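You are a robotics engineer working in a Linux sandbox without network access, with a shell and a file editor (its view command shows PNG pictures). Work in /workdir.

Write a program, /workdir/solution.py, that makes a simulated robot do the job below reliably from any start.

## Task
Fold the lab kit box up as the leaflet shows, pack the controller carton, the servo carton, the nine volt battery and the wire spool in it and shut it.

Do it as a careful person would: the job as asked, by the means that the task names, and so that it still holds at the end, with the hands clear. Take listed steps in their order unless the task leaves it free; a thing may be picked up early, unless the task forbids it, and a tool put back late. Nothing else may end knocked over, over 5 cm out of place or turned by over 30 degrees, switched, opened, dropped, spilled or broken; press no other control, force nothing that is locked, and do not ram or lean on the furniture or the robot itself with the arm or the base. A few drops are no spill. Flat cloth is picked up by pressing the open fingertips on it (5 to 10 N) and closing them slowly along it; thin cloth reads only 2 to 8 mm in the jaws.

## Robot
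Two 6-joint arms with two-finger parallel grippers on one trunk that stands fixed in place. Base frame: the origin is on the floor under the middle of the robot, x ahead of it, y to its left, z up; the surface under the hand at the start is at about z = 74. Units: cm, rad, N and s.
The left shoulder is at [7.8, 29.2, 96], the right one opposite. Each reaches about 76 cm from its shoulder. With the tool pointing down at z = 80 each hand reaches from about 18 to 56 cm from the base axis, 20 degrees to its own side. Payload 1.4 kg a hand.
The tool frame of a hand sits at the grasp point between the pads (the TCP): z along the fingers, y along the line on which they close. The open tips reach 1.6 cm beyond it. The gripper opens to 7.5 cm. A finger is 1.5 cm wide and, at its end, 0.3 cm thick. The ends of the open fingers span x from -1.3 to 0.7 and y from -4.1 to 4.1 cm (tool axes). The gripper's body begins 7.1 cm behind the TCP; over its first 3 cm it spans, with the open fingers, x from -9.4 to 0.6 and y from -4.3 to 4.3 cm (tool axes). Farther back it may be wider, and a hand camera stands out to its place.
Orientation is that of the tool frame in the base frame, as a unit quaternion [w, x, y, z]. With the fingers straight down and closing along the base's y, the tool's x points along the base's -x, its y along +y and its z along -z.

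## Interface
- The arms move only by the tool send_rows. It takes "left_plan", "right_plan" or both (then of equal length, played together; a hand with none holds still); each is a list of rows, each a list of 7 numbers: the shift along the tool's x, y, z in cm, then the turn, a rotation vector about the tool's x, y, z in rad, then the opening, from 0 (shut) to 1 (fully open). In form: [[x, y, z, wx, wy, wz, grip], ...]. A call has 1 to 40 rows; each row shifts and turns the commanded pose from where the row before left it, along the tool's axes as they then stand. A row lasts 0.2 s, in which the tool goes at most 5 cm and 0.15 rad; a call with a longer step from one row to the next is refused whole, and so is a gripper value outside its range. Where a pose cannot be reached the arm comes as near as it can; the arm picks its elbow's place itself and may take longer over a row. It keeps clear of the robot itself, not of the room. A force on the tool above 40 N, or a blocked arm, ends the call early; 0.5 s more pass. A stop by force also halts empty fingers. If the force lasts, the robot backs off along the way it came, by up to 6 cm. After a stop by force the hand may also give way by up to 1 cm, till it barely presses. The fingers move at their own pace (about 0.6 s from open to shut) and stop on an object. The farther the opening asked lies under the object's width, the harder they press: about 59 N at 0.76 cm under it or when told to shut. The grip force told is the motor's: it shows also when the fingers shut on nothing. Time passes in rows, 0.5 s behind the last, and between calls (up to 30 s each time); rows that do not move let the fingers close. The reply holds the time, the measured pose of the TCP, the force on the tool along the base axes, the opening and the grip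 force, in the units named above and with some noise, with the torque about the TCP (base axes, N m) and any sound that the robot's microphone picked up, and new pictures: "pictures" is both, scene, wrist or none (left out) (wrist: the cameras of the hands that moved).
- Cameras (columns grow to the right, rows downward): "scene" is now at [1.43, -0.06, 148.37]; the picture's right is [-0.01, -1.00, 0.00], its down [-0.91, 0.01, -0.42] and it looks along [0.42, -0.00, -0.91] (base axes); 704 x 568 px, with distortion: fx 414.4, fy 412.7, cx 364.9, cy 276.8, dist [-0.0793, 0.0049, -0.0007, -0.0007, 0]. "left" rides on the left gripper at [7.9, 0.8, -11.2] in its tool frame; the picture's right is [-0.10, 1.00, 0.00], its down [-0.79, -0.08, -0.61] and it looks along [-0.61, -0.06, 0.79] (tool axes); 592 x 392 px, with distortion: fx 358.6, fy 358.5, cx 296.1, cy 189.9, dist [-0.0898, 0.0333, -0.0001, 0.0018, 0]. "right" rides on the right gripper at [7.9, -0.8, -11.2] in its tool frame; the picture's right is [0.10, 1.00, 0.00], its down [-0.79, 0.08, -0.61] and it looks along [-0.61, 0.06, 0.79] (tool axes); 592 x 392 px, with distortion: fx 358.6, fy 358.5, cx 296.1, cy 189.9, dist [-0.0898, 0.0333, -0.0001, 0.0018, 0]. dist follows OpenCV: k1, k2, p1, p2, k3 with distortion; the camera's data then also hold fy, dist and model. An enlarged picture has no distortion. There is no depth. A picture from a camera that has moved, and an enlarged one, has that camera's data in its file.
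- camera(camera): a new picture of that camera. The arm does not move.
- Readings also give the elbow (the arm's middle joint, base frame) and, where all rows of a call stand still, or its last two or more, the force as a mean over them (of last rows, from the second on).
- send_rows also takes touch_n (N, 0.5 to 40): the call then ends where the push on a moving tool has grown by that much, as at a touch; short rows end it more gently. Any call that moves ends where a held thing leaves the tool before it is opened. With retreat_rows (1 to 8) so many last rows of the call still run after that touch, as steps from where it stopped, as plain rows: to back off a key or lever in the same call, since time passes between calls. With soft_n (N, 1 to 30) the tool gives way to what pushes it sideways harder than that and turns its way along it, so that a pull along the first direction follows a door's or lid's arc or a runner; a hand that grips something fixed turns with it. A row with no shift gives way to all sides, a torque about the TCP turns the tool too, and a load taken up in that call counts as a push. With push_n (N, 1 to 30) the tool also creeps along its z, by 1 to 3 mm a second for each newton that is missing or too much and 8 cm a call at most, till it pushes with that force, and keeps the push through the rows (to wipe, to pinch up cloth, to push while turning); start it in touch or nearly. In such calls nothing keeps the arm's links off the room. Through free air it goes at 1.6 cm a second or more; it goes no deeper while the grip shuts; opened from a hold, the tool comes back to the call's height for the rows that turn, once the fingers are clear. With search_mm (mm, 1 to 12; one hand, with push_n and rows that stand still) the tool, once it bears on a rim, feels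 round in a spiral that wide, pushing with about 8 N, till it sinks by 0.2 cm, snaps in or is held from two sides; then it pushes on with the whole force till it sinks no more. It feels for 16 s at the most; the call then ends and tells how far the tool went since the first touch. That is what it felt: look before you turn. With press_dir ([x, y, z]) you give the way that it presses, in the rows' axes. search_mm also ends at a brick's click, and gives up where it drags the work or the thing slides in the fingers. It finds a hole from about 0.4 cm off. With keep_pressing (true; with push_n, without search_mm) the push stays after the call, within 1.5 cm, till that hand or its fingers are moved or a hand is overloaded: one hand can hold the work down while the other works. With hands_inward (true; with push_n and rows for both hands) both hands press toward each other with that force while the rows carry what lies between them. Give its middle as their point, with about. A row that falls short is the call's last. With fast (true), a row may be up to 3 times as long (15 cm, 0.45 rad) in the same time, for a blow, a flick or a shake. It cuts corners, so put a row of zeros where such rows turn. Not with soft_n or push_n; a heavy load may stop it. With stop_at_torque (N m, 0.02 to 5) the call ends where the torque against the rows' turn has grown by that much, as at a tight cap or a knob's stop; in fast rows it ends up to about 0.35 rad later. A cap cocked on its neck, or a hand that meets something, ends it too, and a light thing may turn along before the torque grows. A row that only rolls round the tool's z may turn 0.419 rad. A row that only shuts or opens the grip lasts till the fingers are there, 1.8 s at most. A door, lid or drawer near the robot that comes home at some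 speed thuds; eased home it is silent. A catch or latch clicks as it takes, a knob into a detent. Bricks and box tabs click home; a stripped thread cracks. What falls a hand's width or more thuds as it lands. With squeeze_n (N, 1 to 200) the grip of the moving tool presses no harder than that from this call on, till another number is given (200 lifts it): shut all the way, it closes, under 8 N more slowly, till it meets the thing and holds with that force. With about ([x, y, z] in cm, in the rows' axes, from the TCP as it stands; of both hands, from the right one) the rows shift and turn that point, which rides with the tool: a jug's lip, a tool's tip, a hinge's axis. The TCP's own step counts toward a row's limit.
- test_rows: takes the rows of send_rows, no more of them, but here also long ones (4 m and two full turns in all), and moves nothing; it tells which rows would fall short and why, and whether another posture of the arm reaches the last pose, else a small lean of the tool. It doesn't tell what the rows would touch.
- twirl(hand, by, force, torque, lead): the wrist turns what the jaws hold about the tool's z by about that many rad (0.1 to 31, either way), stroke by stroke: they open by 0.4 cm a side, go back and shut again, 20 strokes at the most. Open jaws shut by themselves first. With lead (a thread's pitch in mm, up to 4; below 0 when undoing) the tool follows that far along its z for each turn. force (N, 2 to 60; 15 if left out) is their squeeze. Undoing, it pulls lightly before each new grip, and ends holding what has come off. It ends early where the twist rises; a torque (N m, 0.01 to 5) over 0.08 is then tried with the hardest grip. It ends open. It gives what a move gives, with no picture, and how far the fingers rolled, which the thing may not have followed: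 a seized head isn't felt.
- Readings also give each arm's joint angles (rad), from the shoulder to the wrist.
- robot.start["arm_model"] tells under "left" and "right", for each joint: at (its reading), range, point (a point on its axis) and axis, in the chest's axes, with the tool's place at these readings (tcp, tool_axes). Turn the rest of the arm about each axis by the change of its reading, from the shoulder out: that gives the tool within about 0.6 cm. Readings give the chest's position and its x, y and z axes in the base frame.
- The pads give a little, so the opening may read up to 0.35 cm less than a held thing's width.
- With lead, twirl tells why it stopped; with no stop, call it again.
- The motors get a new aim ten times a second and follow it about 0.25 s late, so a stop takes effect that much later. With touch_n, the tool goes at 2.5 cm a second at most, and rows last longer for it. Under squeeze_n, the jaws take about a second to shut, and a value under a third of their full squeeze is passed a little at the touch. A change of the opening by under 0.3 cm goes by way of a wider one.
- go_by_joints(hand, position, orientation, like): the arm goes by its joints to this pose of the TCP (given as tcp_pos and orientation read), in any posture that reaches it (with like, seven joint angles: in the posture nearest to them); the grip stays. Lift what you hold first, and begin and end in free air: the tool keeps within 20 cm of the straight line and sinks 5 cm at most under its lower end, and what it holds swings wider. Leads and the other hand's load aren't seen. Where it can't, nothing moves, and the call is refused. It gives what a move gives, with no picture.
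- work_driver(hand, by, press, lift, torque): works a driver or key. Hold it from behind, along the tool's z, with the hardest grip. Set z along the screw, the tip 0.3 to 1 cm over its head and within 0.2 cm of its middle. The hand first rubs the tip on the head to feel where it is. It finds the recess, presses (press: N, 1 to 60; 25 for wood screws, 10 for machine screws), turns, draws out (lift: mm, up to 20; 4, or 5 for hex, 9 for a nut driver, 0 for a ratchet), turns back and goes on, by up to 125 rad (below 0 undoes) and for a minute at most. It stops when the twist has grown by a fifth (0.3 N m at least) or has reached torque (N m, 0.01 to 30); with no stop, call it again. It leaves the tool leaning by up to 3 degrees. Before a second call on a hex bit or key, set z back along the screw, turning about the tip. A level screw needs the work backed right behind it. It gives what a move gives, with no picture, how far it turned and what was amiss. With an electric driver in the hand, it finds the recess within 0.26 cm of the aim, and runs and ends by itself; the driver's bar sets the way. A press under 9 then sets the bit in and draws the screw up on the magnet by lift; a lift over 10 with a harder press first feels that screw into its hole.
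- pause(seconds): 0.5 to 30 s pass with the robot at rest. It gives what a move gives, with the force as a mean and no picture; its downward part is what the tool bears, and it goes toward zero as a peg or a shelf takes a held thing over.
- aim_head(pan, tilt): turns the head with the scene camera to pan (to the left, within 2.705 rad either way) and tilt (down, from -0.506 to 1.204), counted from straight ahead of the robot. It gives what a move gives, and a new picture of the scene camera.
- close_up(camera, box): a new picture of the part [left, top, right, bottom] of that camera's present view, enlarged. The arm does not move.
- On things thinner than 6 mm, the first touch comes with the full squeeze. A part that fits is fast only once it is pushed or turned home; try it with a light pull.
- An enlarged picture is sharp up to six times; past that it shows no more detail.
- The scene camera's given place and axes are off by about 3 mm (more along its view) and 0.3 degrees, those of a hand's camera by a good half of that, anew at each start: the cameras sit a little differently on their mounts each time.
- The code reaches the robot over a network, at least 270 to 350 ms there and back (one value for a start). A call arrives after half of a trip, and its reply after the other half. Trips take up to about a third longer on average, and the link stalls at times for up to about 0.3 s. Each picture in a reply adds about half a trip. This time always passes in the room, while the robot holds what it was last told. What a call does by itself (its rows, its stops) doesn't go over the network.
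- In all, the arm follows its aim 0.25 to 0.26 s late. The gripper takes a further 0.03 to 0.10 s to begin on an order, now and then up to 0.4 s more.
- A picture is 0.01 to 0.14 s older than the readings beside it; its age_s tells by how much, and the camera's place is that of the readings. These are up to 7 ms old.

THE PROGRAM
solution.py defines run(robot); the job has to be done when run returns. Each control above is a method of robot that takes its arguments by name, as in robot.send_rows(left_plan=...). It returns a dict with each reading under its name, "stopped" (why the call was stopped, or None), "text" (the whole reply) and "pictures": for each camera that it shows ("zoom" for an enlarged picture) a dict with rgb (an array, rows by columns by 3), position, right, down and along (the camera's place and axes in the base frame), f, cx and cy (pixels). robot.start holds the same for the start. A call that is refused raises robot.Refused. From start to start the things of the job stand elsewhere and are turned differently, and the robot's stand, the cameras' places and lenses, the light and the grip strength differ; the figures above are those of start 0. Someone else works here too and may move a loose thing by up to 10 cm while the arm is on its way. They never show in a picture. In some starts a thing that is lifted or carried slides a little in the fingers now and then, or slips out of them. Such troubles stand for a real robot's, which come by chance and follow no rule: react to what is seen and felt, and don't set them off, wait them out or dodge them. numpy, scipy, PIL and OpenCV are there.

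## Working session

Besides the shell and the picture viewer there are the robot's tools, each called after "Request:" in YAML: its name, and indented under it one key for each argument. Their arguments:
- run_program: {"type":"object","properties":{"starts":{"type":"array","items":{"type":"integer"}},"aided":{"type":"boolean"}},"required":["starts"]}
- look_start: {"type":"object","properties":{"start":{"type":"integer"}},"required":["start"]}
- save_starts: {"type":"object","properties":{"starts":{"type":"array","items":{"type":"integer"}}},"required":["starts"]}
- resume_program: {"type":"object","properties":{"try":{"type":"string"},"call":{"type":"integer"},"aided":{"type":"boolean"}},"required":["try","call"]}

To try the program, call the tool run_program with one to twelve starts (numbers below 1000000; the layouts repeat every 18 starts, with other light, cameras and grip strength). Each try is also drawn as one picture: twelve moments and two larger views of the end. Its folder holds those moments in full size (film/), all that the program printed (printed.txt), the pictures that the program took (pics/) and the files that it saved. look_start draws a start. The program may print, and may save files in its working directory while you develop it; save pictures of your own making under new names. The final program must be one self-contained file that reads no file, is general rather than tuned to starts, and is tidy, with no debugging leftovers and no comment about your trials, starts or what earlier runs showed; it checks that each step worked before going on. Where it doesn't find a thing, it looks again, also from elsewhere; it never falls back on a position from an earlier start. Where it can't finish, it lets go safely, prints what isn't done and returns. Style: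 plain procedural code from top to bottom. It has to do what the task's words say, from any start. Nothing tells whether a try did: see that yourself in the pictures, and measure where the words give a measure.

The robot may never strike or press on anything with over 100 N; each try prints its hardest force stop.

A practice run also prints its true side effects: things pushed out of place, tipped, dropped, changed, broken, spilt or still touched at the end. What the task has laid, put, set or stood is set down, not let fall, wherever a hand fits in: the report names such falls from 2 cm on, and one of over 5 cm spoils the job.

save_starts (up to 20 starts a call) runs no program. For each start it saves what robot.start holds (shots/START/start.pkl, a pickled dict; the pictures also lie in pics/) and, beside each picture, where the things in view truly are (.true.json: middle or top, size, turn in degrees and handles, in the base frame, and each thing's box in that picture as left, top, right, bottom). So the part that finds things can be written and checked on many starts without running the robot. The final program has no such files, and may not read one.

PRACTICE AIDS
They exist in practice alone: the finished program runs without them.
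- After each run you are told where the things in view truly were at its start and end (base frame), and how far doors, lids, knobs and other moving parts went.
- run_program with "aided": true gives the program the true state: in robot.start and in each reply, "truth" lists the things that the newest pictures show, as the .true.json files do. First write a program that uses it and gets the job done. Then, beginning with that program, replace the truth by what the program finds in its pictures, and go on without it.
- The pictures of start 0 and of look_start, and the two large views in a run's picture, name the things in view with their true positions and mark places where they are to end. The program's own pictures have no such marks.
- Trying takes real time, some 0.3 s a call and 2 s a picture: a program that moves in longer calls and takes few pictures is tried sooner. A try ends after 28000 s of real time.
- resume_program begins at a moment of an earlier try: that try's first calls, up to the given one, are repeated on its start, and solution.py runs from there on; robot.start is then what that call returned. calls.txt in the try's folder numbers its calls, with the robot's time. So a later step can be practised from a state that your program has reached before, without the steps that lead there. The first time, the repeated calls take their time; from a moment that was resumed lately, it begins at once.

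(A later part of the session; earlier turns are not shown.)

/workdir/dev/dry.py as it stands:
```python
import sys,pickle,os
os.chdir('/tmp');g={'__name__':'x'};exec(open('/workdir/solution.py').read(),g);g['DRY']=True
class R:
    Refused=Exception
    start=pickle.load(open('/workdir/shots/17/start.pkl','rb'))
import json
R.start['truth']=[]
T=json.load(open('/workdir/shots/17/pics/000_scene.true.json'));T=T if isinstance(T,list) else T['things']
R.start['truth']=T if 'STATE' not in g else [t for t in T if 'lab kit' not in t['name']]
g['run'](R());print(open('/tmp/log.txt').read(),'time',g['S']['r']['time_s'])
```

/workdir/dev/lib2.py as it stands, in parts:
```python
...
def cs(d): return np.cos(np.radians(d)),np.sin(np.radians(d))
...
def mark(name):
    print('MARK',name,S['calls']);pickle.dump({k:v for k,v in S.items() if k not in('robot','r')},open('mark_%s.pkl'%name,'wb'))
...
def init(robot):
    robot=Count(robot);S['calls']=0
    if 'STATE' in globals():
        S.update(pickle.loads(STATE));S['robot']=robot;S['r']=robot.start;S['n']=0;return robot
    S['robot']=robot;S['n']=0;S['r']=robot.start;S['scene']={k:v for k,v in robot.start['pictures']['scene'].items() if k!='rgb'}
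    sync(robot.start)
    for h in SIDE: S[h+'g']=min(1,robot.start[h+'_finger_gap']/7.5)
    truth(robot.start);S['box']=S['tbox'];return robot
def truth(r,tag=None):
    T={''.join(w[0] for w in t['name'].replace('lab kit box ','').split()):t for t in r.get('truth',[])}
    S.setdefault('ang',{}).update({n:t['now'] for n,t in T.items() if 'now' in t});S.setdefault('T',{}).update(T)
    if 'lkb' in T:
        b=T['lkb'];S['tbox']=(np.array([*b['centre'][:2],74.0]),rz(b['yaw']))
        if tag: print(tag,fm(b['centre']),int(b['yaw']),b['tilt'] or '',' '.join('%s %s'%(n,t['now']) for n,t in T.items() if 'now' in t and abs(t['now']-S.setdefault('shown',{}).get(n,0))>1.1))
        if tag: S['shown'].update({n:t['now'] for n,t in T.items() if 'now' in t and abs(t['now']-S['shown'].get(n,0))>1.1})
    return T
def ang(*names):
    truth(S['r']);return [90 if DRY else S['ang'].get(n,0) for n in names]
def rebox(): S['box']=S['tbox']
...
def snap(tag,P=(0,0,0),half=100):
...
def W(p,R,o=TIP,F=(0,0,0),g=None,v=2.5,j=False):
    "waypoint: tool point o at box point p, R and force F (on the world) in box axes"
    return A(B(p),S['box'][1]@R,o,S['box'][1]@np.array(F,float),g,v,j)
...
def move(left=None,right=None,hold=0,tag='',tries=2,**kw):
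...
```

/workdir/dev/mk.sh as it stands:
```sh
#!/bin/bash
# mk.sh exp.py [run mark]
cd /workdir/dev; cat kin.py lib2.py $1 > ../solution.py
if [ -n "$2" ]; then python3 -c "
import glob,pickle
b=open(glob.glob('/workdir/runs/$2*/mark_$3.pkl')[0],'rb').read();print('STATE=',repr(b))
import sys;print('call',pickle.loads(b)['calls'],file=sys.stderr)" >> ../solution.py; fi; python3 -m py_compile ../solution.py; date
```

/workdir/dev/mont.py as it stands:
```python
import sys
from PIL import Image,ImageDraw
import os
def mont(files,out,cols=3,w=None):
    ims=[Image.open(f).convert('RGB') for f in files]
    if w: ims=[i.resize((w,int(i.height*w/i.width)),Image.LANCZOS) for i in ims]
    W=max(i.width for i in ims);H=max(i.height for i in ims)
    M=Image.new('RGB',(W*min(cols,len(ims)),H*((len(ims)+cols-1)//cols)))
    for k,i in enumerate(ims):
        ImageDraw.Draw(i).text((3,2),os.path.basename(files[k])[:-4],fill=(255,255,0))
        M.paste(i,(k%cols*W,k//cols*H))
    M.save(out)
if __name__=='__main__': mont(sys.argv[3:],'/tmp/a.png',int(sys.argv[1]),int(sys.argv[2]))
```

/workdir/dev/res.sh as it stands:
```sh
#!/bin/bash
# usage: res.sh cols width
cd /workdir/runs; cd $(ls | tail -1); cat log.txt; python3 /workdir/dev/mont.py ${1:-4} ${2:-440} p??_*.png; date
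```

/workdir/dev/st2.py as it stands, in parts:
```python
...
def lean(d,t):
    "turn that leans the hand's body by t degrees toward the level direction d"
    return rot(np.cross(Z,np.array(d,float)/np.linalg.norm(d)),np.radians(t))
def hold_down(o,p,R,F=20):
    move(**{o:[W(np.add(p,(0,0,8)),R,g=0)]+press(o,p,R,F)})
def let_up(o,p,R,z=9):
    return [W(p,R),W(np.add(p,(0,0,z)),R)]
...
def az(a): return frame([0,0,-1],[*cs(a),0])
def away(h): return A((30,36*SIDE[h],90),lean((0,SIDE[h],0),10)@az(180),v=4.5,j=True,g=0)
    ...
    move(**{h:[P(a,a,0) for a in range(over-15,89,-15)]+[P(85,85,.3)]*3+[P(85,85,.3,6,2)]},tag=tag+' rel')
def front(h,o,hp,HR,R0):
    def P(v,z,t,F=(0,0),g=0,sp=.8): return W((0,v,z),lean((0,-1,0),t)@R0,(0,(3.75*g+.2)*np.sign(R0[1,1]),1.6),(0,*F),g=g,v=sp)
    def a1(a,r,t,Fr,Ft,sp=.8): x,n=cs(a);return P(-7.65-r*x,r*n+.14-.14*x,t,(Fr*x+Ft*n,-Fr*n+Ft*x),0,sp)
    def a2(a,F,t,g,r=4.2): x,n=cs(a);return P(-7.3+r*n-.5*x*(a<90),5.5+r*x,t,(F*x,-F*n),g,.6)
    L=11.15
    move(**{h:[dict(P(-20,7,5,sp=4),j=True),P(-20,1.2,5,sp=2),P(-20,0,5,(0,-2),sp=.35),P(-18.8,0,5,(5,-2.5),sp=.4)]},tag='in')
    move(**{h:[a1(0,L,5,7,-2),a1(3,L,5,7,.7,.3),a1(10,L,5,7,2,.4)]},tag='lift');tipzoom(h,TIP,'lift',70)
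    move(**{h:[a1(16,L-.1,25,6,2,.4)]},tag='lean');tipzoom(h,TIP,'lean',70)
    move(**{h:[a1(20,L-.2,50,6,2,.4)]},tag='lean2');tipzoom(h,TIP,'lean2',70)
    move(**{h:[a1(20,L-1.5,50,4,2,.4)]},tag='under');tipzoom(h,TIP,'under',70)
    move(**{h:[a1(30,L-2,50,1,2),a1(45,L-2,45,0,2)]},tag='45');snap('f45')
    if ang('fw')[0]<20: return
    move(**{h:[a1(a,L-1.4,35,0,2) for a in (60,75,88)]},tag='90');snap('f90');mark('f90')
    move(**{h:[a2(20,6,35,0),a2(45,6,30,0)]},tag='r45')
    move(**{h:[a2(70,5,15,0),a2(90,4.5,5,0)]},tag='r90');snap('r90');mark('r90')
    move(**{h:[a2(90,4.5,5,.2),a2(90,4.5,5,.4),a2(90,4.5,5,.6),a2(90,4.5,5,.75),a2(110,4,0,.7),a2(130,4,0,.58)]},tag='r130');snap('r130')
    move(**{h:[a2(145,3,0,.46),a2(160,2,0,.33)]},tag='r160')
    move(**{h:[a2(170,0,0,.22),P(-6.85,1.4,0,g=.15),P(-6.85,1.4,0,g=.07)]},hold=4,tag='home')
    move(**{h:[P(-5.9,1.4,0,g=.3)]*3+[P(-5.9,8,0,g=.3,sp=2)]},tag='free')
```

```bash
/workdir/dev/res.sh 5 380
```

```text
in l (-0.3,-18.6,-0.1) e(-0.3,0.2,-0.1) F(-1,-7,4) g0.0 | (36.8,4.3,74.1) -179  rbe 78.0 lbe 73.0 rs 81.5 ls 83.3 lfe 73.1 rfe 77.6
lift l (-0.3,-18.3,2.2) e(-0.3,0.4,0.3) F(-4,-7,-2) g0.0 | (36.8,4.2,74.1) -179  iw 4.9 wt 5.5 fw 6.9
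lean l (-0.2,-17.9,3.5) e(-0.2,0.3,0.4) F(5,-5,2) g0.0 | (36.8,4.2,74.1) -179  iw 7.9 wt 8.8 fw 11.1
lean2 l (-0.1,-17.7,4.1) e(-0.1,0.2,0.4) F(0,-6,1) g0.0 | (36.8,4.2,74.1) -179  iw 9.4 wt 10.3 fw 12.7
under l (-0.1,-17.7,3.5) e(-0.1,-0.9,0.2) F(-2,-13,2) g0.0 | (36.8,4.2,74.1) -179  iw 14.3 wt 14.7 fw 4.7
45 l (-0.4,-14.3,6.6) e(-0.4,-0.2,0.1) F(-3,-4,-2) g0.0 | (36.8,4.2,74.1) -179  iw 9.5 wt 25.2 fw 29.9
  [5 f45] t=245 (36.8,4.2,74.1) -179  
90 l (-0.3,-7.9,10.0) e(-0.3,0.1,0.1) F(3,-3,-1) g0.0 | (36.8,4.2,74.1) -179  iw 6.8 wt 20.5 fw 76.4 rs 77.6 lfe 85.4 rfe 85.9 ls 75.6
  [6 f90] t=249 (36.8,4.2,74.1) -179  
MARK f90 76
r45 l (-0.4,-3.8,8.7) e(-0.4,0.8,0.2) F(1,-3,2) g0.0 | (36.8,4.2,74.1) -179  iw 12.5 wt 32.5 fw 93.4 lfe 103.2 rfe 105.2
r90 l (-0.4,-2.8,6.6) e(-0.4,0.3,1.1) F(3,-2,9) g0.0 | (36.8,4.2,74.1) -179  iw 27.3 wt 47.9 lfe 109.8 rfe 109.6 rs 79.5 ls 79.4
  [7 r90] t=254 (36.8,4.2,74.1) -179  
MARK r90 79
r130 l (-0.5,-3.3,5.6) e(-0.5,0.8,2.8) F(1,2,17) g4.4 | (36.8,4.2,74.1) -179  iw 44.2 fw 90.5 lfe 105.5 rfe 106.1 rs 82.2 ls 82.2
  [8 r130] t=259 (36.8,4.2,74.1) -179  
r160 l (-0.5,-5.0,5.4) e(-0.5,0.8,3.8) F(-1,3,22) g2.6 | (36.8,4.2,74.1) -179  wt 39.9 iw 56.0 fw 91.8 lfe 103.9 rfe 104.3
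home l (-0.4,-6.3,5.6) e(-0.4,0.5,4.2) F(3,-4,20) g0.6 | (36.8,4.2,74.1) -179  wt 52.5 iw 39.9 lfe 97.0 rfe 97.0
free l (0.0,-6.5,7.9) e(0.0,-0.6,-0.1) F(0,-1,-2) g2.3 | (36.8,4.2,74.1) -179  iw 29.7 wt 31.4 fw 78.0 lfe 87.5 rfe 87.4
  [9 front] t=269 (36.8,4.0,74.1) -179  fw 76.7
MARK front 86
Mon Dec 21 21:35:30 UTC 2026
```

View /tmp/a.png

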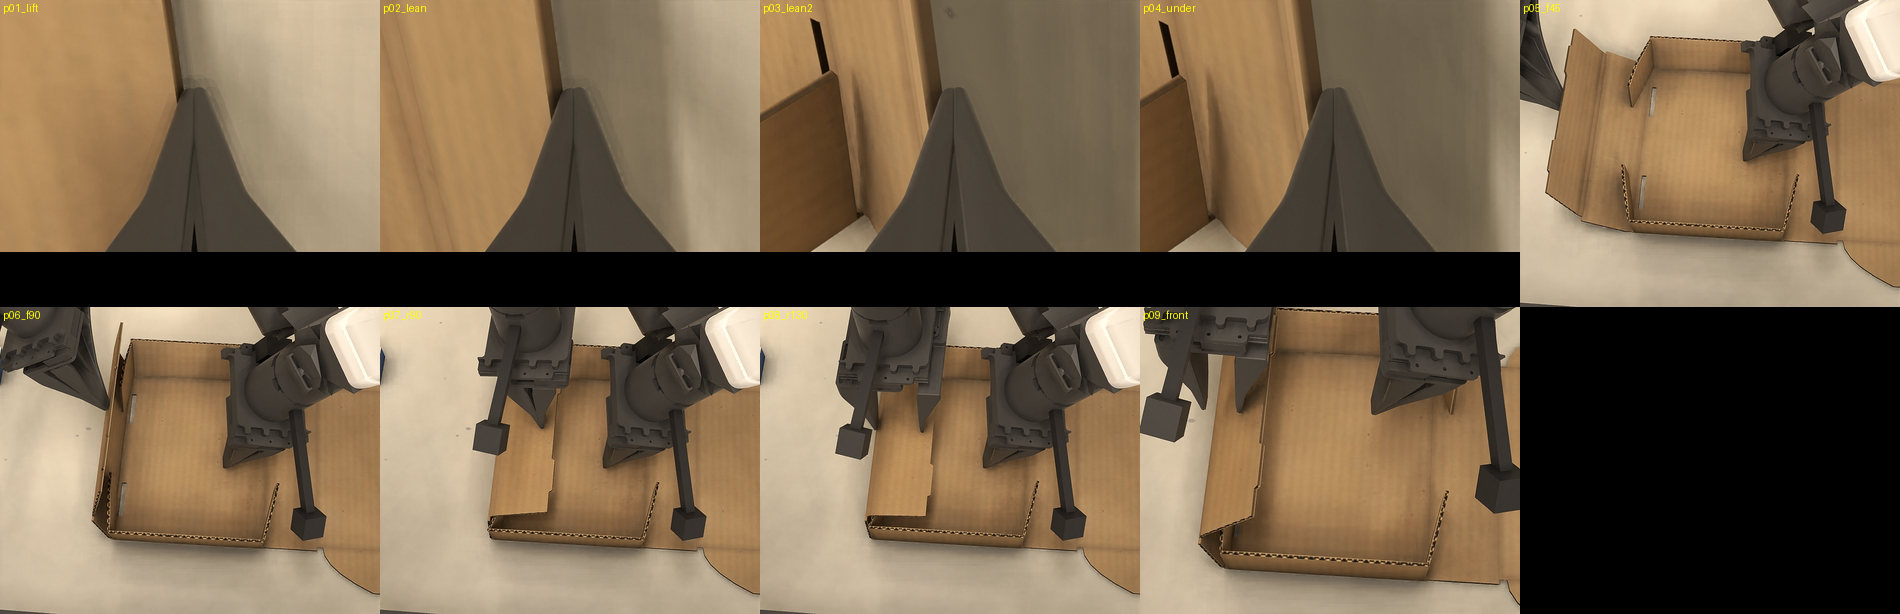

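```bash
cd /workdir/dev; python3 - <<'EOF'
s=open('st2.py').read()
a=s.index("    move(**{h:[a2(20,6,35,0)")
s=s[:a]+'''    roll(h,R0)
def roll(h,R0):
    def P(v,z,t,F=(0,0),g=0,sp=.6): return W((0,v,z),lean((0,-1,0),t)@R0,(0,3.75*g*np.sign(R0[1,1]),1.6),(0,*F),g=g,v=sp)
    def a2(a,t,F,r=4.3,gap=None):
        x,n=cs(a);v=-7.5+.5*a/180+r*n+.15*x;z=5.45+r*x+.15*n
        return P(v,z,t,F,min(.8,(v+7.8)/cs(t)[0]/7.5 if gap is None else gap/7.5))
    move(**{h:[a2(10,35,(3,0),gap=g) for g in (1,2,3,4,5,6)]+[a2(45,35,(3,-3),gap=6)]},tag='r45')
    move(**{h:[a2(70,30,(2,-4),gap=5.6),a2(90,25,(1,-4.5))]},tag='r90');snap('r90',half=75)
    move(**{h:[a2(100,20,(1,-4.5)),a2(110,15,(1,-4.5))]},tag='r110');snap('r110',half=75)
    move(**{h:[a2(120,10,(1.5,-4.5)),a2(130,5,(2,-4))]},tag='r130');snap('r130',half=75)
    move(**{h:[a2(140,0,(2,-4)),a2(150,0,(2,-3)),a2(160,0,(2,-3))]},tag='r160');snap('r160',half=75)
    move(**{h:[a2(170,0,(2,-2)),a2(180,0,(2,-2)),P(-7.1,1.2,0,(2,-2),.07)]},hold=8,tag='home');snap('home',half=75)
    move(**{h:[P(-6,1.4,0,g=.35)]*3+[P(-6,8,0,g=.35,sp=2)]},tag='free')
'''
open('st2.py','w').write(s)
EOF
cat st2.py - > e15.py <<'EOF'
def run(robot):
    robot=init(robot);truth(robot.start)
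    HR=lean((.3,1,0),28)@az(10);hp=np.array((0,3,.28))
    roll('left',az(0))
    move(right=let_up('right',hp,HR));rebox();move(right=away('right'),left=away('left'));snap('front',half=75);mark('front')
EOF
./mk.sh e15.py 025 f90; python3 dry.py
```

```text
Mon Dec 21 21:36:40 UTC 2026
MARK front 76
 time 22.1call 76
```

Request:
resume_program:
  try: "025_start17"
  call: 76
  aided: true

```text
start 17: the program ran to its end; ended at 281 s after 17 calls; force stops 1, the hardest at 40 N; side effects: kit box inner is still touched; picture: runs/026_start17/film.png
truly, at the start (base frame, cm): lab kit box middle [42.3, 5.2, 74.1], turned -85.0 degrees; controller carton middle [34.1, 37.4, 75.0], turned 147.0 degrees; lab kit box inside top [42.5, 5.3, 74.3], turned -85.0 degrees; servo carton middle [45.9, 29.2, 75.0], turned 92.0 degrees; nine volt battery middle [34.3, -15.4, 74.8], turned 24.0 degrees; wire spool middle [43.7, -24.8, 75.0], turned -83.0 degrees; lab kit box right front ear middle [33.2, -7.9, 74.1], turned to -0.0 degrees (shut 90.0, open 0.0); lab kit box right side middle [43.4, -7.0, 74.1], turned to 0.0 degrees (shut 90.0, open 0.0); lab kit box front wall middle [32.0, 4.3, 74.1], turned to -0.0 degrees (shut 90.0, open 0.0); lab kit box wall top middle [29.0, 4.0, 74.1], turned to -0.0 degrees (shut 90.0, open 0.0); lab kit box inner wall middle [26.1, 3.8, 74.1], turned to -0.0 degrees (shut 90.0, open 0.0); lab kit box right back ear middle [53.6, -6.1, 74.1], turned to 0.0 degrees (shut 90.0, open 0.0); lab kit box left front ear middle [31.0, 16.6, 74.1], turned to -0.0 degrees (shut 90.0, open 0.0); lab kit box back wall middle [52.6, 6.2, 74.1], turned to -0.0 degrees (shut 90.0, open 0.0); lab kit box left side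 middle [41.2, 17.5, 74.1], turned to 0.0 degrees (shut 90.0, open 0.0); lab kit box right lid wing middle [63.7, -4.1, 74.1], turned to 0.0 degrees (shut 90.0, open 0.0)
truly, at the end (base frame, cm): lab kit box middle [30.4, 25.5, 80.0], turned -180.0 degrees; lab kit box inside top [30.4, 25.3, 80.1], turned -180.0 degrees; servo carton middle [45.9, 29.2, 75.0], turned 92.0 degrees; nine volt battery middle [28.0, -43.2, 74.8], turned 0.0 degrees; wire spool middle [38.0, -43.1, 75.0], turned -180.0 degrees; lab kit box inner wall middle [30.3, 35.6, 89.9], turned to 1.1 degrees (shut 90.0, open 0.0); lab kit box wall top middle [30.3, 35.0, 87.0], turned to 10.2 degrees (shut 90.0, open 0.0); lab kit box front wall middle [30.3, 34.0, 84.2], turned to 55.0 degrees (shut 90.0, open 0.0); lab kit box right front ear middle [22.8, 32.5, 84.9], turned to 77.9 degrees (shut 90.0, open 0.0); lab kit box left front ear middle [38.1, 32.6, 85.2], turned to 75.9 degrees (shut 90.0, open 0.0); lab kit box right side middle [20.0, 24.9, 82.4], turned to 75.4 degrees (shut 90.0, open 0.0); lab kit box left side middle [40.8, 24.9, 82.6], turned to 72.5 degrees (shut 90.0, open 0.0); lab kit box right back ear middle [22.8, 17.0, 81.3], turned to 77.4 degrees (shut 90.0, open 0.0); lab kit box left back ear middle [38.2, 16.8, 81.5], turned to 72.4 degrees (shut 90.0, open 0.0); lab kit box back wall middle [30.4, 15.4, 77.8], turned to 1.9 degrees (shut 90.0, open 0.0); lab kit box lid middle [30.4, 5.8, 76.1], turned to 1.8 degrees (shut 90.0, open 0.0)
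truly, parts that move: lab kit box right front ear turns from 90 (shut) to 0 (open) degrees: -0 at the start, -0 to 116.5 on the way, 77.9 at the end; lab kit box right side turns from 90 (shut) to 0 (open) degrees: 0 at the start, 0 to 81.5 on the way, 75.4 at the end; lab kit box front wall turns from 90 (shut) to 0 (open) degrees: -0 at the start, -0 to 95.3 on the way, 55 at the end; lab kit box wall top turns from 90 (shut) to 0 (open) degrees: -0 at the start, -0 to 24.1 on the way, 10.2 at the end; lab kit box inner wall turns from 90 (shut) to 0 (open) degrees: -0 at the start, -2.2 to 13.4 on the way, 1.1 at the end; lab kit box right back ear turns from 90 (shut) to 0 (open) degrees: 0 at the start, 0 to 78 on the way, 77.4 at the end; lab kit box left front ear turns from 90 (shut) to 0 (open) degrees: -0 at the start, -0 to 110.6 on the way, 75.9 at the end; lab kit box back wall turns from 90 (shut) to 0 (open) degrees: -0 at the start, -0 to 1.9 on the way, 1.9 at the end
```

```bash
/workdir/dev/res.sh 3 500
```

```text
r45 l (-0.3,-4.9,8.8) e(-0.3,-0.7,0.2) F(-3,-7,8) g6.0 | (36.8,4.2,74.1) -179  iw 1.5 wt 11.7 fw 65.7 lfe 81.7 rfe 82.5
r90 l (-0.3,-2.6,8.2) e(-0.3,0.3,2.6) F(4,-4,17) g5.3 | (36.8,4.2,74.1) -179  fw 92.5 lfe 98.9 rfe 100.0
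  [1 r90] t=255 (36.8,4.2,74.1) -179  
r110 l (-0.4,-2.6,7.2) e(-0.4,0.6,3.0) F(4,-4,20) g4.7 | (36.8,4.2,74.1) -179  fw 94.1 lfe 105.7 rfe 108.2
  [2 r110] t=257 (36.8,4.2,74.1) -179  
r130 l (-0.3,-3.2,6.2) e(-0.3,0.7,3.4) F(3,-4,21) g3.9 | (36.8,4.2,74.1) -179  wt 12.8 lfe 107.9 rfe 111.0 rs 76.4
  [3 r130] t=260 (36.8,4.2,74.1) -179  
r160 l (-0.3,-5.0,5.7) e(-0.3,0.8,4.3) F(1,-0,26) g2.1 | (36.8,4.2,74.1) -179  wt 14.4 fw 95.3 lfe 110.6 rfe 116.5 ls 74.0
  [4 r160] t=262 (36.8,4.2,74.1) -179  
   >> home stopped in row 5 (left hand): the force on the tool passed its limit at 40 N (the readings are from after the stop); the commanded pose is now the measured one
home l (-0.4,-6.9,3.2) e(-0.4,0.2,2.0) F(1,-4,15) g0.5 | (36.8,3.8,74.1) 180  wt 5.3 fw 86.4 iw -2.2 lfe 88.3 rfe 88.5 ls 72.6
  [5 home] t=271 (36.8,3.8,74.1) 180  
free l (-0.0,-6.0,7.7) e(-0.0,0.0,-0.3) F(-0,-1,-2) g2.6 | (36.8,3.8,74.1) 180  iw 1.4 wt 11.5 fw 76.3 rfe 85.4 lfe 84.7
  [6 front] t=280 (30.4,25.5,80.0) -180 13 wt 10.2 fw 55.0 rfe 77.9 lfe 75.9 bw 1.9 l 1.8
MARK front 93
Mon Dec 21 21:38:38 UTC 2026
```

View /tmp/a.png

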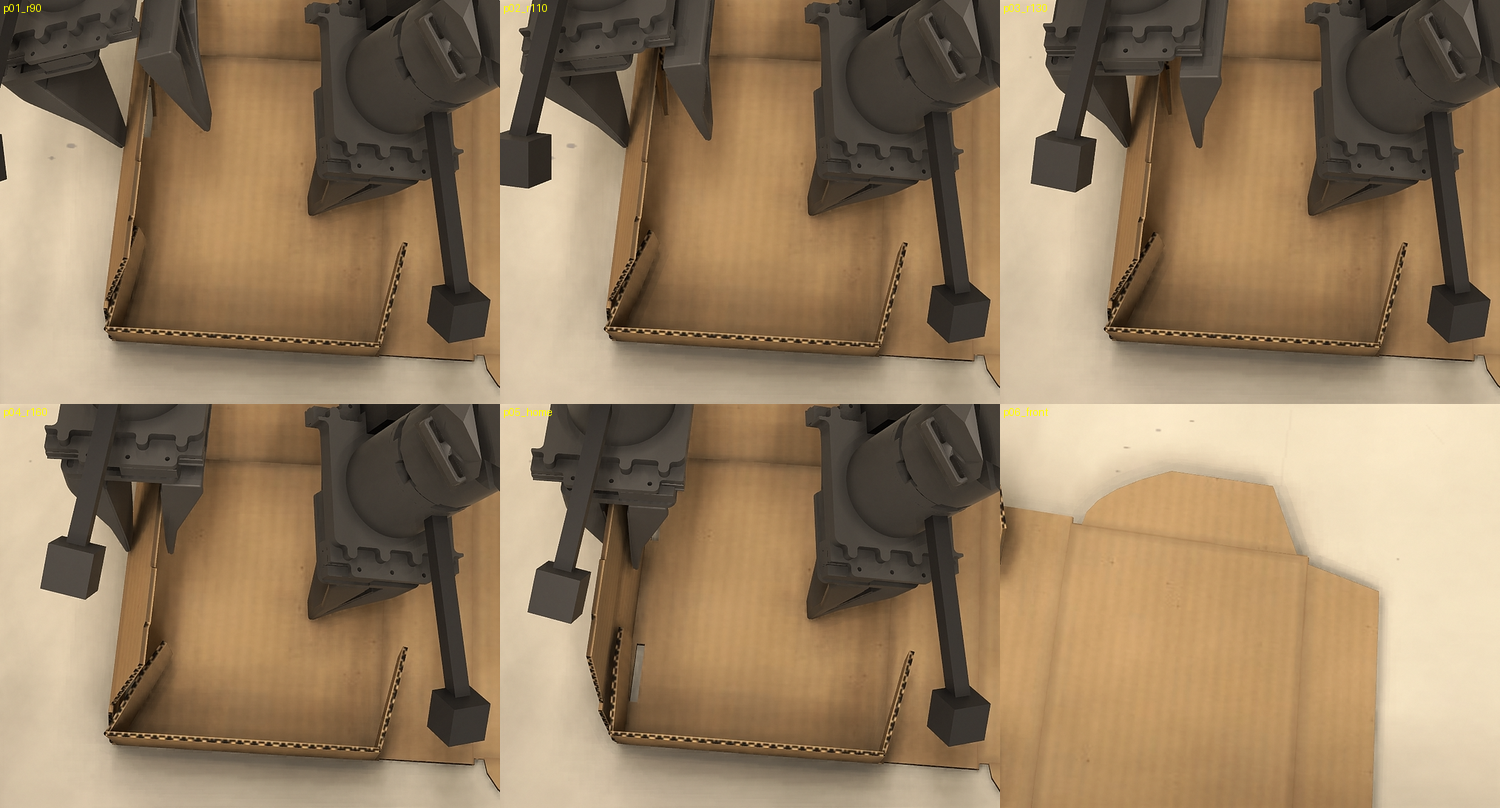

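```bash
cd /workdir/dev; python3 - <<'EOF'
s=open('st2.py').read()
s=s.replace("""    move(**{h:[a2(10,35,(3,0),gap=g) for g in (1,2,3,4,5,6)]+[a2(45,35,(3,-3),gap=6)]},tag='r45')""",
"""    move(**{h:[P(-8.6,7.8,35,(2,0))]+[P(-8.6,7.8,35,(2,0),g) for g in (.1,.2,.3,.4,.5,.6,.7,.8)]},tag='open')
    move(**{h:[a2(10,35,(3,0),3.4,gap=6),a2(45,35,(3,-3),3.8,gap=6)]},tag='r45')""")
s=s.replace("def a2(a,t,F,r=4.3,","def a2(a,t,F,r=4.1,")
open('st2.py','w').write(s)
EOF
cat st2.py - > e15.py <<'EOF'
def run(robot):
    robot=init(robot);truth(robot.start)
    HR=lean((.3,1,0),28)@az(10);hp=np.array((0,3,.28))
    roll('left',az(0))
    if ang('iw')[0]<70: return
    move(right=let_up('right',hp,HR));rebox();move(right=away('right'),left=away('left'));snap('front',half=75);mark('front')
EOF
./mk.sh e15.py 025 f90; python3 dry.py
```

```text
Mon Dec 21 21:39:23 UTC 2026
MARK front 76
 time 24.0call 76
```

Request:
resume_program:
  try: "025_start17"
  call: 76
  aided: true

```text
start 17: the program ran to its end; ended at 272 s after 13 calls; force stops 0; side effects: kit box is still touched; kit box inner is still touched; picture: runs/027_start17/film.png
truly, at the start (base frame, cm): lab kit box middle [42.3, 5.2, 74.1], turned -85.0 degrees; controller carton middle [34.1, 37.4, 75.0], turned 147.0 degrees; lab kit box inside top [42.5, 5.3, 74.3], turned -85.0 degrees; servo carton middle [45.9, 29.2, 75.0], turned 92.0 degrees; nine volt battery middle [34.3, -15.4, 74.8], turned 24.0 degrees; wire spool middle [43.7, -24.8, 75.0], turned -83.0 degrees; lab kit box right front ear middle [33.2, -7.9, 74.1], turned to -0.0 degrees (shut 90.0, open 0.0); lab kit box right side middle [43.4, -7.0, 74.1], turned to 0.0 degrees (shut 90.0, open 0.0); lab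 kit box front wall middle [32.0, 4.3, 74.1], turned to -0.0 degrees (shut 90.0, open 0.0); lab kit box wall top middle [29.0, 4.0, 74.1], turned to -0.0 degrees (shut 90.0, open 0.0); lab kit box inner wall middle [26.1, 3.8, 74.1], turned to -0.0 degrees (shut 90.0, open 0.0); lab kit box right back ear middle [53.6, -6.1, 74.1], turned to 0.0 degrees (shut 90.0, open 0.0); lab kit box left front ear middle [31.0, 16.6, 74.1], turned to -0.0 degrees (shut 90.0, open 0.0); lab kit box back wall middle [52.6, 6.2, 74.1], turned to -0.0 degrees (shut 90.0, open 0.0); lab kit box left side middle [41.2, 17.5, 74.1], turned to 0.0 degrees (shut 90.0, open 0.0); lab kit box right lid wing middle [63.7, -4.1, 74.1], turned to 0.0 degrees (shut 90.0, open 0.0)
truly, at the end (base frame, cm): lab kit box middle [36.8, 4.2, 74.1], turned -179.0 degrees; controller carton middle [34.1, 37.4, 75.0], turned 147.0 degrees; lab kit box inside top [36.8, 4.0, 74.3], turned -179.0 degrees; servo carton middle [45.9, 29.2, 75.0], turned 92.0 degrees; wire spool middle [38.0, -43.1, 75.0], turned -180.0 degrees; lab kit box inner wall middle [36.8, 10.5, 81.3], turned to 11.7 degrees (shut 90.0, open 0.0); lab kit box wall top middle [36.7, 12.9, 79.5], turned to 57.7 degrees (shut 90.0, open 0.0); lab kit box back wall middle [37.0, -6.2, 74.1], turned to 0.2 degrees (shut 90.0, open 0.0); lab kit box front wall middle [36.7, 12.5, 76.7], turned to 75.9 degrees (shut 90.0, open 0.0); lab kit box right back ear middle [29.8, -3.8, 77.1], turned to 78.0 degrees (shut 90.0, open 0.0); lab kit box left back ear middle [44.1, -3.9, 77.1], turned to 73.0 degrees (shut 90.0, open 0.0); lab kit box left front ear middle [43.8, 11.7, 77.1], turned to 87.3 degrees (shut 90.0, open 0.0); lab kit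 box right front ear middle [29.7, 11.6, 77.1], turned to 87.1 degrees (shut 90.0, open 0.0); lab kit box right side middle [26.9, 4.1, 76.8], turned to 83.0 degrees (shut 90.0, open 0.0); lab kit box left side middle [46.8, 4.3, 76.8], turned to 83.8 degrees (shut 90.0, open 0.0); lab kit box lid middle [37.1, -15.9, 74.2], turned to -0.2 degrees (shut 90.0, open 0.0)
truly, parts that move: lab kit box right front ear turns from 90 (shut) to 0 (open) degrees: -0 at the start, -0 to 119.5 on the way, 87.1 at the end; lab kit box right side turns from 90 (shut) to 0 (open) degrees: 0 at the start, 0 to 83 on the way, 83 at the end; lab kit box front wall turns from 90 (shut) to 0 (open) degrees: -0 at the start, -0 to 94.6 on the way, 75.9 at the end; lab kit box wall top turns from 90 (shut) to 0 (open) degrees: -0 at the start, -0 to 67.5 on the way, 57.7 at the end; lab kit box inner wall turns from 90 (shut) to 0 (open) degrees: -0 at the start, -0 to 20.3 on the way, 11.7 at the end; lab kit box right back ear turns from 90 (shut) to 0 (open) degrees: 0 at the start, 0 to 78 on the way, 78 at the end; lab kit box left front ear turns from 90 (shut) to 0 (open) degrees: -0 at the start, -0 to 119 on the way, 87.3 at the end; lab kit box back wall turns from 90 (shut) to 0 (open) degrees: -0 at the start, -0 to 0.2 on the way, 0.2 at the end
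```

```bash
/workdir/dev/res.sh 3 500
```

```text
open l (-0.2,-8.2,8.2) e(-0.2,0.4,0.4) F(4,0,1) g6.0 | (36.8,4.2,74.1) -179  wt 14.8 iw 3.3 fw 83.3 lfe 87.6 rfe 87.8
r45 l (-0.3,-4.9,8.1) e(-0.3,-0.3,-0.1) F(2,-4,4) g6.0 | (36.8,4.2,74.1) -179  wt 29.0 iw 11.4 fw 94.0 lfe 105.8 rfe 108.8
r90 l (-0.3,-3.9,6.5) e(-0.3,-0.7,0.9) F(2,-6,9) g5.1 | (36.8,4.2,74.1) -179  wt 54.4 iw 14.5 lfe 115.1 rfe 115.4 ls 78.2
  [1 r90] t=257 (36.8,4.2,74.1) -179  
r110 l (-0.3,-3.8,6.2) e(-0.3,-0.4,2.0) F(3,-9,15) g4.5 | (36.8,4.2,74.1) -179  wt 57.0 iw 16.3 lfe 116.9 rfe 117.3 rs 79.3
  [2 r110] t=259 (36.8,4.2,74.1) -179  ls 79.4
r130 l (-0.3,-3.7,6.0) e(-0.3,0.4,3.1) F(4,-7,18) g3.7 | (36.8,4.2,74.1) -179  wt 58.6 iw 18.3 lfe 118.1 rfe 118.4
  [3 r130] t=262 (36.8,4.2,74.1) -179  rs 80.4
r160 l (-0.4,-4.0,5.8) e(-0.4,1.8,4.1) F(1,-2,22) g2.1 | (36.8,4.2,74.1) -179  iw 20.3 wt 60.1 ls 81.5
  [4 r160] t=264 (36.8,4.2,74.1) -179  rs 81.6
home l (-0.4,-5.0,5.6) e(-0.4,2.1,4.4) F(2,-2,23) g0.6 | (36.8,4.2,74.1) -179  iw 14.7 wt 67.3 rs 83.0 ls 83.0
  [5 home] t=268 (36.8,4.2,74.1) -179  fw 92.8
free l (-0.3,-5.6,8.2) e(-0.3,0.4,0.2) F(0,0,-1) g2.6 | (36.8,4.2,74.1) -179  iw 11.7 wt 57.8 fw 75.9 lfe 87.3 rfe 87.1
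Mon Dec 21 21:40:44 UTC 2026
```

View /tmp/a.png

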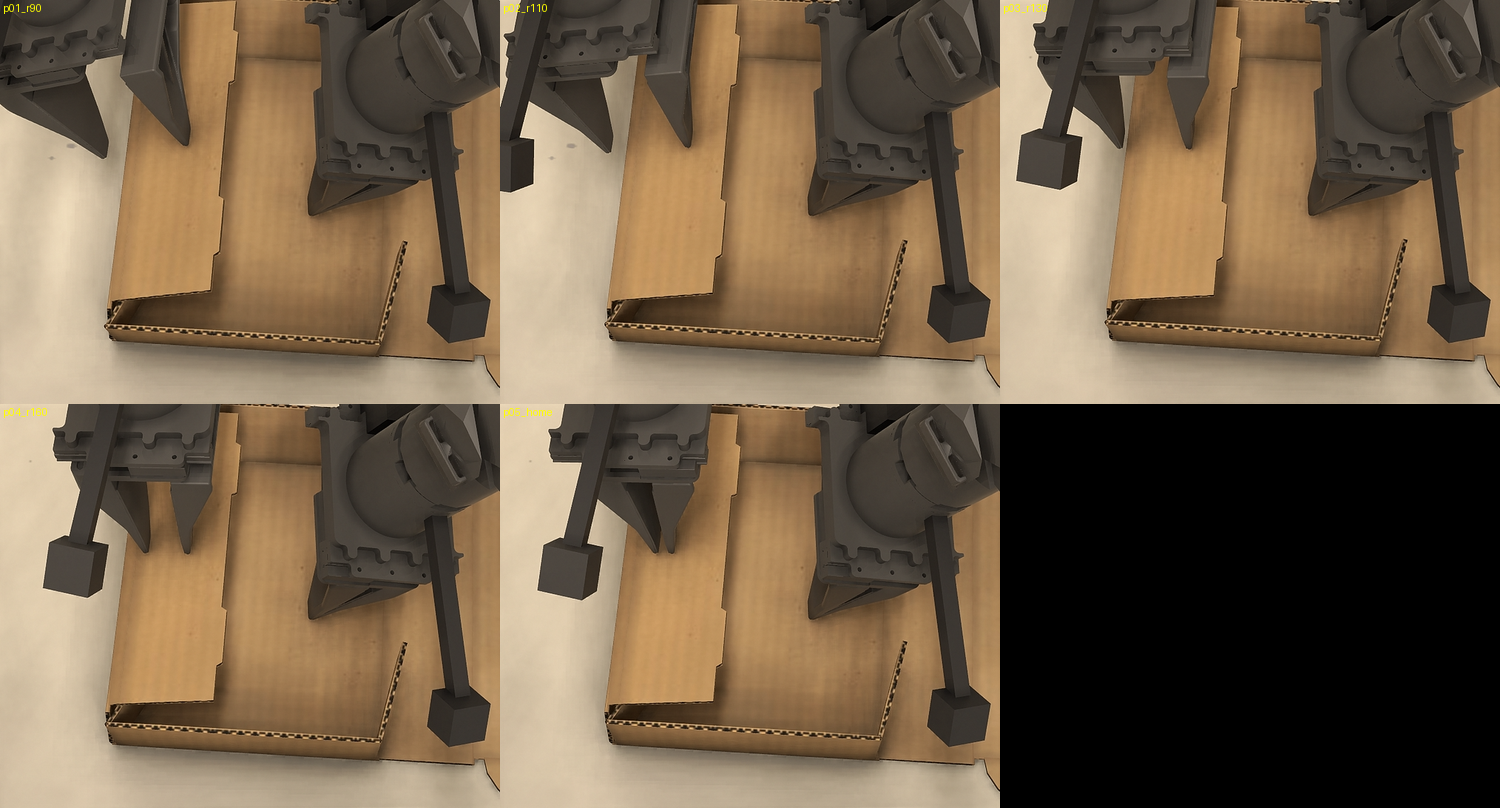

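```bash
cd /workdir/dev; python3 - <<'EOF'
s=open('st2.py').read()
s=s[:s.index('def roll(')]+'''def roll(h,R0):
    def P(v,z,t,F=(0,0),g=0,sp=.6): return W((0,v,z),lean((0,-1,0),t)@R0,(0,3.75*g*np.sign(R0[1,1]),1.6),(0,*F),g=g,v=sp)
    def a2(a,w,t,F,r=4.3,gap=None):
        x,n=cs(a);c,k=cs(w);v=-7.65-5.32*c+.67*a/180+r*n+.15*x;z=.14+5.32*k+r*x+.15*n
        return P(v,z,t,F,min(.9,(v+7.8+3*c)/cs(t)[0]/7.5 if gap is None else gap/7.5))
    move(**{h:[P(-8.6,7.8,35,(2,0))]+[P(-8.6,7.8,35,(2,0),g) for g in (.1,.2,.3,.4,.5,.6,.7,.8)]},tag='open')
    move(**{h:[a2(-5,85,35,(2,0),3.6,gap=6),a2(10,90,35,(3,0),4.1,gap=6),a2(45,90,35,(2,-3),gap=6)]},hold=10,tag='r45')
    move(**{h:[a2(50,82,35,(0,-2),gap=6),a2(55,72,32,(0,-3),gap=6)]},tag='back');snap('back',half=75)
    move(**{h:[a2(70,72,30,(0,-4),gap=6),a2(90,74,25,(0,-4))]},tag='r90');snap('r90',half=75)
    move(**{h:[a2(100,75,20,(0,-4.5)),a2(110,77,15,(0,-4.5))]},tag='r110');snap('r110',half=75)
    move(**{h:[a2(120,79,10,(.5,-4.5)),a2(130,81,5,(1,-4))]},tag='r130');snap('r130',half=75)
    if sum(ang('wt','iw'))<105: return
    move(**{h:[a2(140,83,0,(1,-4)),a2(150,85,0,(1,-3)),a2(160,87,0,(1,-3))]},tag='r160');snap('r160',half=75)
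    move(**{h:[a2(170,89,0,(2,-2)),a2(180,90,0,(2,-2)),P(-7.1,1.2,0,(2,-2),.07)]},hold=8,tag='home');snap('home',half=75)
    move(**{h:[P(-6,1.4,0,g=.35)]*3+[P(-6,8,0,g=.35,sp=2)]},tag='free')
'''
open('st2.py','w').write(s)
EOF
sed -n '/^def run/,$p' e15.py > t.py; cat st2.py t.py > e15.py; ./mk.sh e15.py 025 f90; python3 dry.py
```

```text
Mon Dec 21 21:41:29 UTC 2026
MARK front 76
 time 27.900000000000002call 76
```

Request:
resume_program:
  try: "025_start17"
  call: 76
  aided: true

```text
start 17: the program ran to its end; ended at 268 s after 10 calls; force stops 0; side effects: kit box is still touched; kit box inner is still touched; picture: runs/028_start17/film.png
truly, at the start (base frame, cm): lab kit box middle [42.3, 5.2, 74.1], turned -85.0 degrees; controller carton middle [34.1, 37.4, 75.0], turned 147.0 degrees; lab kit box inside top [42.5, 5.3, 74.3], turned -85.0 degrees; servo carton middle [45.9, 29.2, 75.0], turned 92.0 degrees; nine volt battery middle [34.3, -15.4, 74.8], turned 24.0 degrees; wire spool middle [43.7, -24.8, 75.0], turned -83.0 degrees; lab kit box right front ear middle [33.2, -7.9, 74.1], turned to -0.0 degrees (shut 90.0, open 0.0); lab kit box right side middle [43.4, -7.0, 74.1], turned to 0.0 degrees (shut 90.0, open 0.0); lab kit box front wall middle [32.0, 4.3, 74.1], turned to -0.0 degrees (shut 90.0, open 0.0); lab kit box wall top middle [29.0, 4.0, 74.1], turned to -0.0 degrees (shut 90.0, open 0.0); lab kit box inner wall middle [26.1, 3.8, 74.1], turned to -0.0 degrees (shut 90.0, open 0.0); lab kit box right back ear middle [53.6, -6.1, 74.1], turned to 0.0 degrees (shut 90.0, open 0.0); lab kit box left front ear middle [31.0, 16.6, 74.1], turned to -0.0 degrees (shut 90.0, open 0.0); lab kit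 box back wall middle [52.6, 6.2, 74.1], turned to -0.0 degrees (shut 90.0, open 0.0); lab kit box left side middle [41.2, 17.5, 74.1], turned to 0.0 degrees (shut 90.0, open 0.0); lab kit box right lid wing middle [63.7, -4.1, 74.1], turned to 0.0 degrees (shut 90.0, open 0.0)
truly, at the end (base frame, cm): lab kit box middle [36.8, 4.2, 74.1], turned -179.0 degrees; controller carton middle [34.1, 37.4, 75.0], turned 147.0 degrees; lab kit box inside top [36.8, 4.0, 74.3], turned -179.0 degrees; servo carton middle [45.9, 29.2, 75.0], turned 92.0 degrees; wire spool middle [38.0, -43.1, 75.0], turned -180.0 degrees; lab kit box wall top middle [36.8, 11.1, 79.6], turned to 60.7 degrees (shut 90.0, open 0.0); lab kit box inner wall middle [36.8, 8.2, 80.3], turned to 11.1 degrees (shut 90.0, open 0.0); lab kit box front wall middle [36.7, 11.6, 76.8], turned to 94.7 degrees (shut 90.0, open 0.0); lab kit box back wall middle [37.0, -6.1, 74.1], turned to 0.2 degrees (shut 90.0, open 0.0); lab kit box right back ear middle [29.6, -3.8, 77.3], turned to 78.0 degrees (shut 90.0, open 0.0); lab kit box left front ear middle [44.4, 10.2, 77.2], turned to 118.9 degrees (shut 90.0, open 0.0); lab kit box right front ear middle [29.1, 10.0, 77.2], turned to 119.6 degrees (shut 90.0, open 0.0); lab kit box left back ear middle [44.3, -3.9, 77.3], turned to 73.0 degrees (shut 90.0, open 0.0); lab kit box right side middle [26.7, 4.1, 76.8], turned to 78.9 degrees (shut 90.0, open 0.0); lab kit box left side middle [47.0, 4.3, 76.8], turned to 79.2 degrees (shut 90.0, open 0.0); lab kit box lid middle [37.1, -15.9, 74.2], turned to -0.1 degrees (shut 90.0, open 0.0)
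truly, parts that move: lab kit box right front ear turns from 90 (shut) to 0 (open) degrees: -0 at the start, -0 to 119.6 on the way, 119.6 at the end; lab kit box right side turns from 90 (shut) to 0 (open) degrees: 0 at the start, 0 to 78.9 on the way, 78.9 at the end; lab kit box front wall turns from 90 (shut) to 0 (open) degrees: -0 at the start, -0 to 95.1 on the way, 94.7 at the end; lab kit box wall top turns from 90 (shut) to 0 (open) degrees: -0 at the start, -0 to 60.7 on the way, 60.7 at the end; lab kit box inner wall turns from 90 (shut) to 0 (open) degrees: -0 at the start, -0 to 11.8 on the way, 11.1 at the end; lab kit box right back ear turns from 90 (shut) to 0 (open) degrees: 0 at the start, 0 to 78 on the way, 78 at the end; lab kit box left front ear turns from 90 (shut) to 0 (open) degrees: -0 at the start, -0 to 118.9 on the way, 118.9 at the end; lab kit box back wall turns from 90 (shut) to 0 (open) degrees: -0 at the start, -0 to 0.2 on the way, 0.2 at the end
```

```bash
/workdir/dev/res.sh 4 420
```

```text
open l (-0.3,-8.2,8.3) e(-0.3,0.4,0.5) F(-0,-0,2) g6.0 | (36.8,4.2,74.1) -179  iw 3.4 wt 15.0 fw 82.9 lfe 87.5 rfe 87.7
r45 l (-0.2,-4.5,8.5) e(-0.2,-0.2,-0.1) F(0,-3,4) g6.0 | (36.8,4.2,74.1) -179  wt 29.0 iw 11.8 fw 93.7 lfe 104.3 rfe 106.4
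back l (-0.3,-5.7,7.9) e(-0.3,-0.2,0.1) F(4,-1,4) g6.0 | (36.8,4.2,74.1) -179  wt 27.9 iw 9.5 lfe 100.9 rfe 102.7
  [1 back] t=259 (36.8,4.2,74.1) -179  
r90 l (-0.4,-5.1,6.2) e(-0.4,-0.6,0.8) F(-1,-6,9) g4.5 | (36.8,4.2,74.1) -179  wt 53.7 iw 10.9 fw 95.1 lfe 115.0 rfe 117.0 ls 77.2
  [2 r90] t=262 (36.8,4.2,74.1) -179  
r110 l (-0.3,-5.0,6.0) e(-0.3,-0.6,2.0) F(2,-7,16) g4.2 | (36.8,4.2,74.1) -179  wt 57.4 lfe 117.0
  [3 r110] t=265 (36.8,4.2,74.1) -179  
r130 l (-0.4,-4.9,5.9) e(-0.4,-0.1,3.2) F(3,-7,20) g3.4 | (36.8,4.2,74.1) -179  wt 60.0 lfe 118.5 rfe 119.2 rs 78.7 ls 78.9
  [4 r130] t=268 (36.8,4.2,74.1) -179  
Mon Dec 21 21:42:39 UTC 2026
```

View /tmp/a.png

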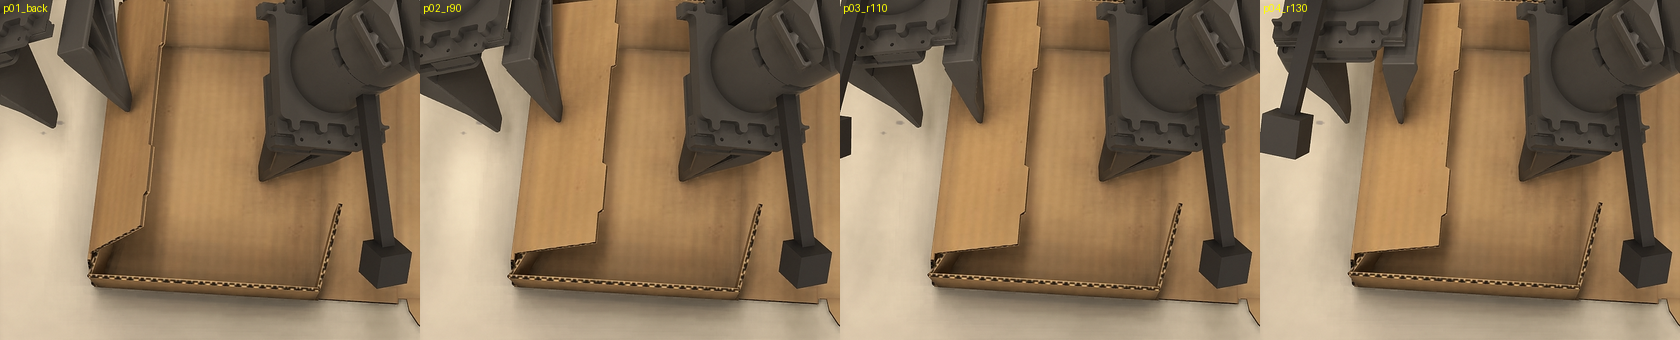

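```bash
cd /workdir/dev; python3 - <<'EOF'
s=open('st2.py').read()
s=s[:s.index('def front(')]+'''def front(h,R0,steps):
    def P(v,z,t,F=(0,0),g=0,sp=.8): return W((0,v,z),lean((0,-1,0),t)@R0,(0,(3.75*g+.2*(g==0))*np.sign(R0[1,1]),1.6),(0,*F),g=g,v=sp)
    def arc(c,a,r,t,Fr,Ft,sp=.6): x,n=cs(a);return P(c-r*x-.14*n,r*n+.14-.14*x,t,(Fr*x+Ft*n,-Fr*n+Ft*x),0,sp)
    c=-13.1;L=5.7
    if 1 in steps:
        move(**{h:[dict(P(-20,7,5,sp=4),j=True),P(-20,1.2,5,sp=2),P(-20,0,5,(0,-2),sp=.35),P(-18.8,0,5,(5,-2.5),sp=.4)]},tag='in')
        move(**{h:[arc(c,0,L,5,9,-2),arc(c,3,L,5,9,1,.3),arc(c,15,L,5,10,2.5,.3),arc(c,30,L,5,10,4,.3)]},tag='t30')
        move(**{h:[arc(c,45,L-.1,10,9,4,.3)]},tag='t45')
        move(**{h:[arc(c,60,L-.3,15,7,4,.3)]},tag='t60')
        move(**{h:[arc(c,75,L-.7,20,5,4,.4),arc(c,90,L-1.1,25,3,4)]},tag='t90');snap('t90',(0,-8,0),60)
        if sum(ang('wt','iw'))<50: return
        move(**{h:[arc(c,110,L-1.1,25,2,4),arc(c,130,L-1.1,20,1,4)]},tag='t130')
        move(**{h:[arc(c,150,L-1.1,20,0,4),arc(c,165,L-1.1,20,0,4)]},hold=25,tag='t165');snap('t165',(0,-8,0),60)
        move(**{h:[arc(c,a,L-1.1,25,0,0,1.2) for a in (140,115,90)]+[P(-16,5,25,sp=2)]},tag='trel');mark('top')
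    c=-7.65;L=5.75
    if 2 in steps:
        move(**{h:[P(-15,1,25,sp=2),P(-15,0,25,(0,-1.5),sp=.35),P(-13.4,0,25,(6,-1.5),sp=.4)]},tag='w in')
        move(**{h:[arc(c,3,L,25,8,2,.3),arc(c,15,L,30,8,5,.3),arc(c,25,L-.2,35,8,5,.3)]},tag='w25')
        move(**{h:[arc(c,45,L-.8,45,5,4.5,.4)]},tag='w45');snap('w45',(0,-8,0),60)
        if ang('fw')[0]<25: return
        move(**{h:[arc(c,65,L-1.5,40,1,5,.4),arc(c,86,L-1.7,25,0,5,.4)]},hold=25,tag='w86');snap('w86',(0,-8,0),60)
        move(**{h:[arc(c,50,4,40,0,0),P(-13,4,40,sp=1.5),P(-14,9,35,sp=2)]},tag='wrel');mark('wall')
    def a2(w,a,t,F,r=4.3,gap=None):
        a=a+w-90;x,n=cs(a);c,k=cs(w);v=-7.65-5.32*c+.67*a/180+r*n+.15*x;z=.14+5.32*k+r*x+.15*n
        return P(v,z,t,F,min(.9,(v+7.8+3.5*c)/cs(t)[0]/7.5 if gap is None else gap/7.5))
    if 3 in steps:
        move(**{h:[P(-9,11,30,g=.75,sp=2)]*3+[a2(55,100,30,(0,0),gap=5.6)]},tag='over')
        move(**{h:[a2(65,112,25,(1,-1),gap=5.2),a2(80,115,15,(3,-2),gap=4.8)]},tag='r115');snap('r115',(0,-5,0),60)
        move(**{h:[a2(82,125,8,(3,-3)),a2(84,135,0,(3,-3))]},tag='r135');snap('r135',(0,-5,0),60)
        if sum(ang('wt','iw'))<120: return
        move(**{h:[a2(85,145,0,(3,-3)),a2(86,155,0,(3,-3)),a2(87,165,0,(3,-3))]},tag='r165');snap('r165',(0,-5,0),60)
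        move(**{h:[a2(89,172,0,(3,-2)),a2(90,180,0,(3,-2)),P(-7.1,1.2,0,(3,-2),.07)]},hold=8,tag='home');snap('home',(0,-5,0),60)
        move(**{h:[P(-6,1.4,0,g=.35)]*3+[P(-6,8,0,g=.35,sp=2)]},tag='free');return True
'''
open('st2.py','w').write(s)
EOF
cat st2.py - > e16.py <<'EOF'
def run(robot):
    robot=init(robot);truth(robot.start)
    HR=lean((.3,1,0),28)@az(10);hp=np.array((0,3,.28));move(left=away('left'),right=W(hp+9*Z,HR,g=0,j=True));hold_down('right',hp,HR,24)
    if not front('left',az(0),(1,2,3)): return
    move(right=let_up('right',hp,HR));rebox();move(right=away('right'),left=away('left'));snap('front',half=75);mark('front')
EOF
./mk.sh e16.py 024 ears; python3 dry.py
```

```text
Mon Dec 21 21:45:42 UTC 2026
MARK top 61
MARK wall 61
MARK front 61
 time 68.9call 61
```

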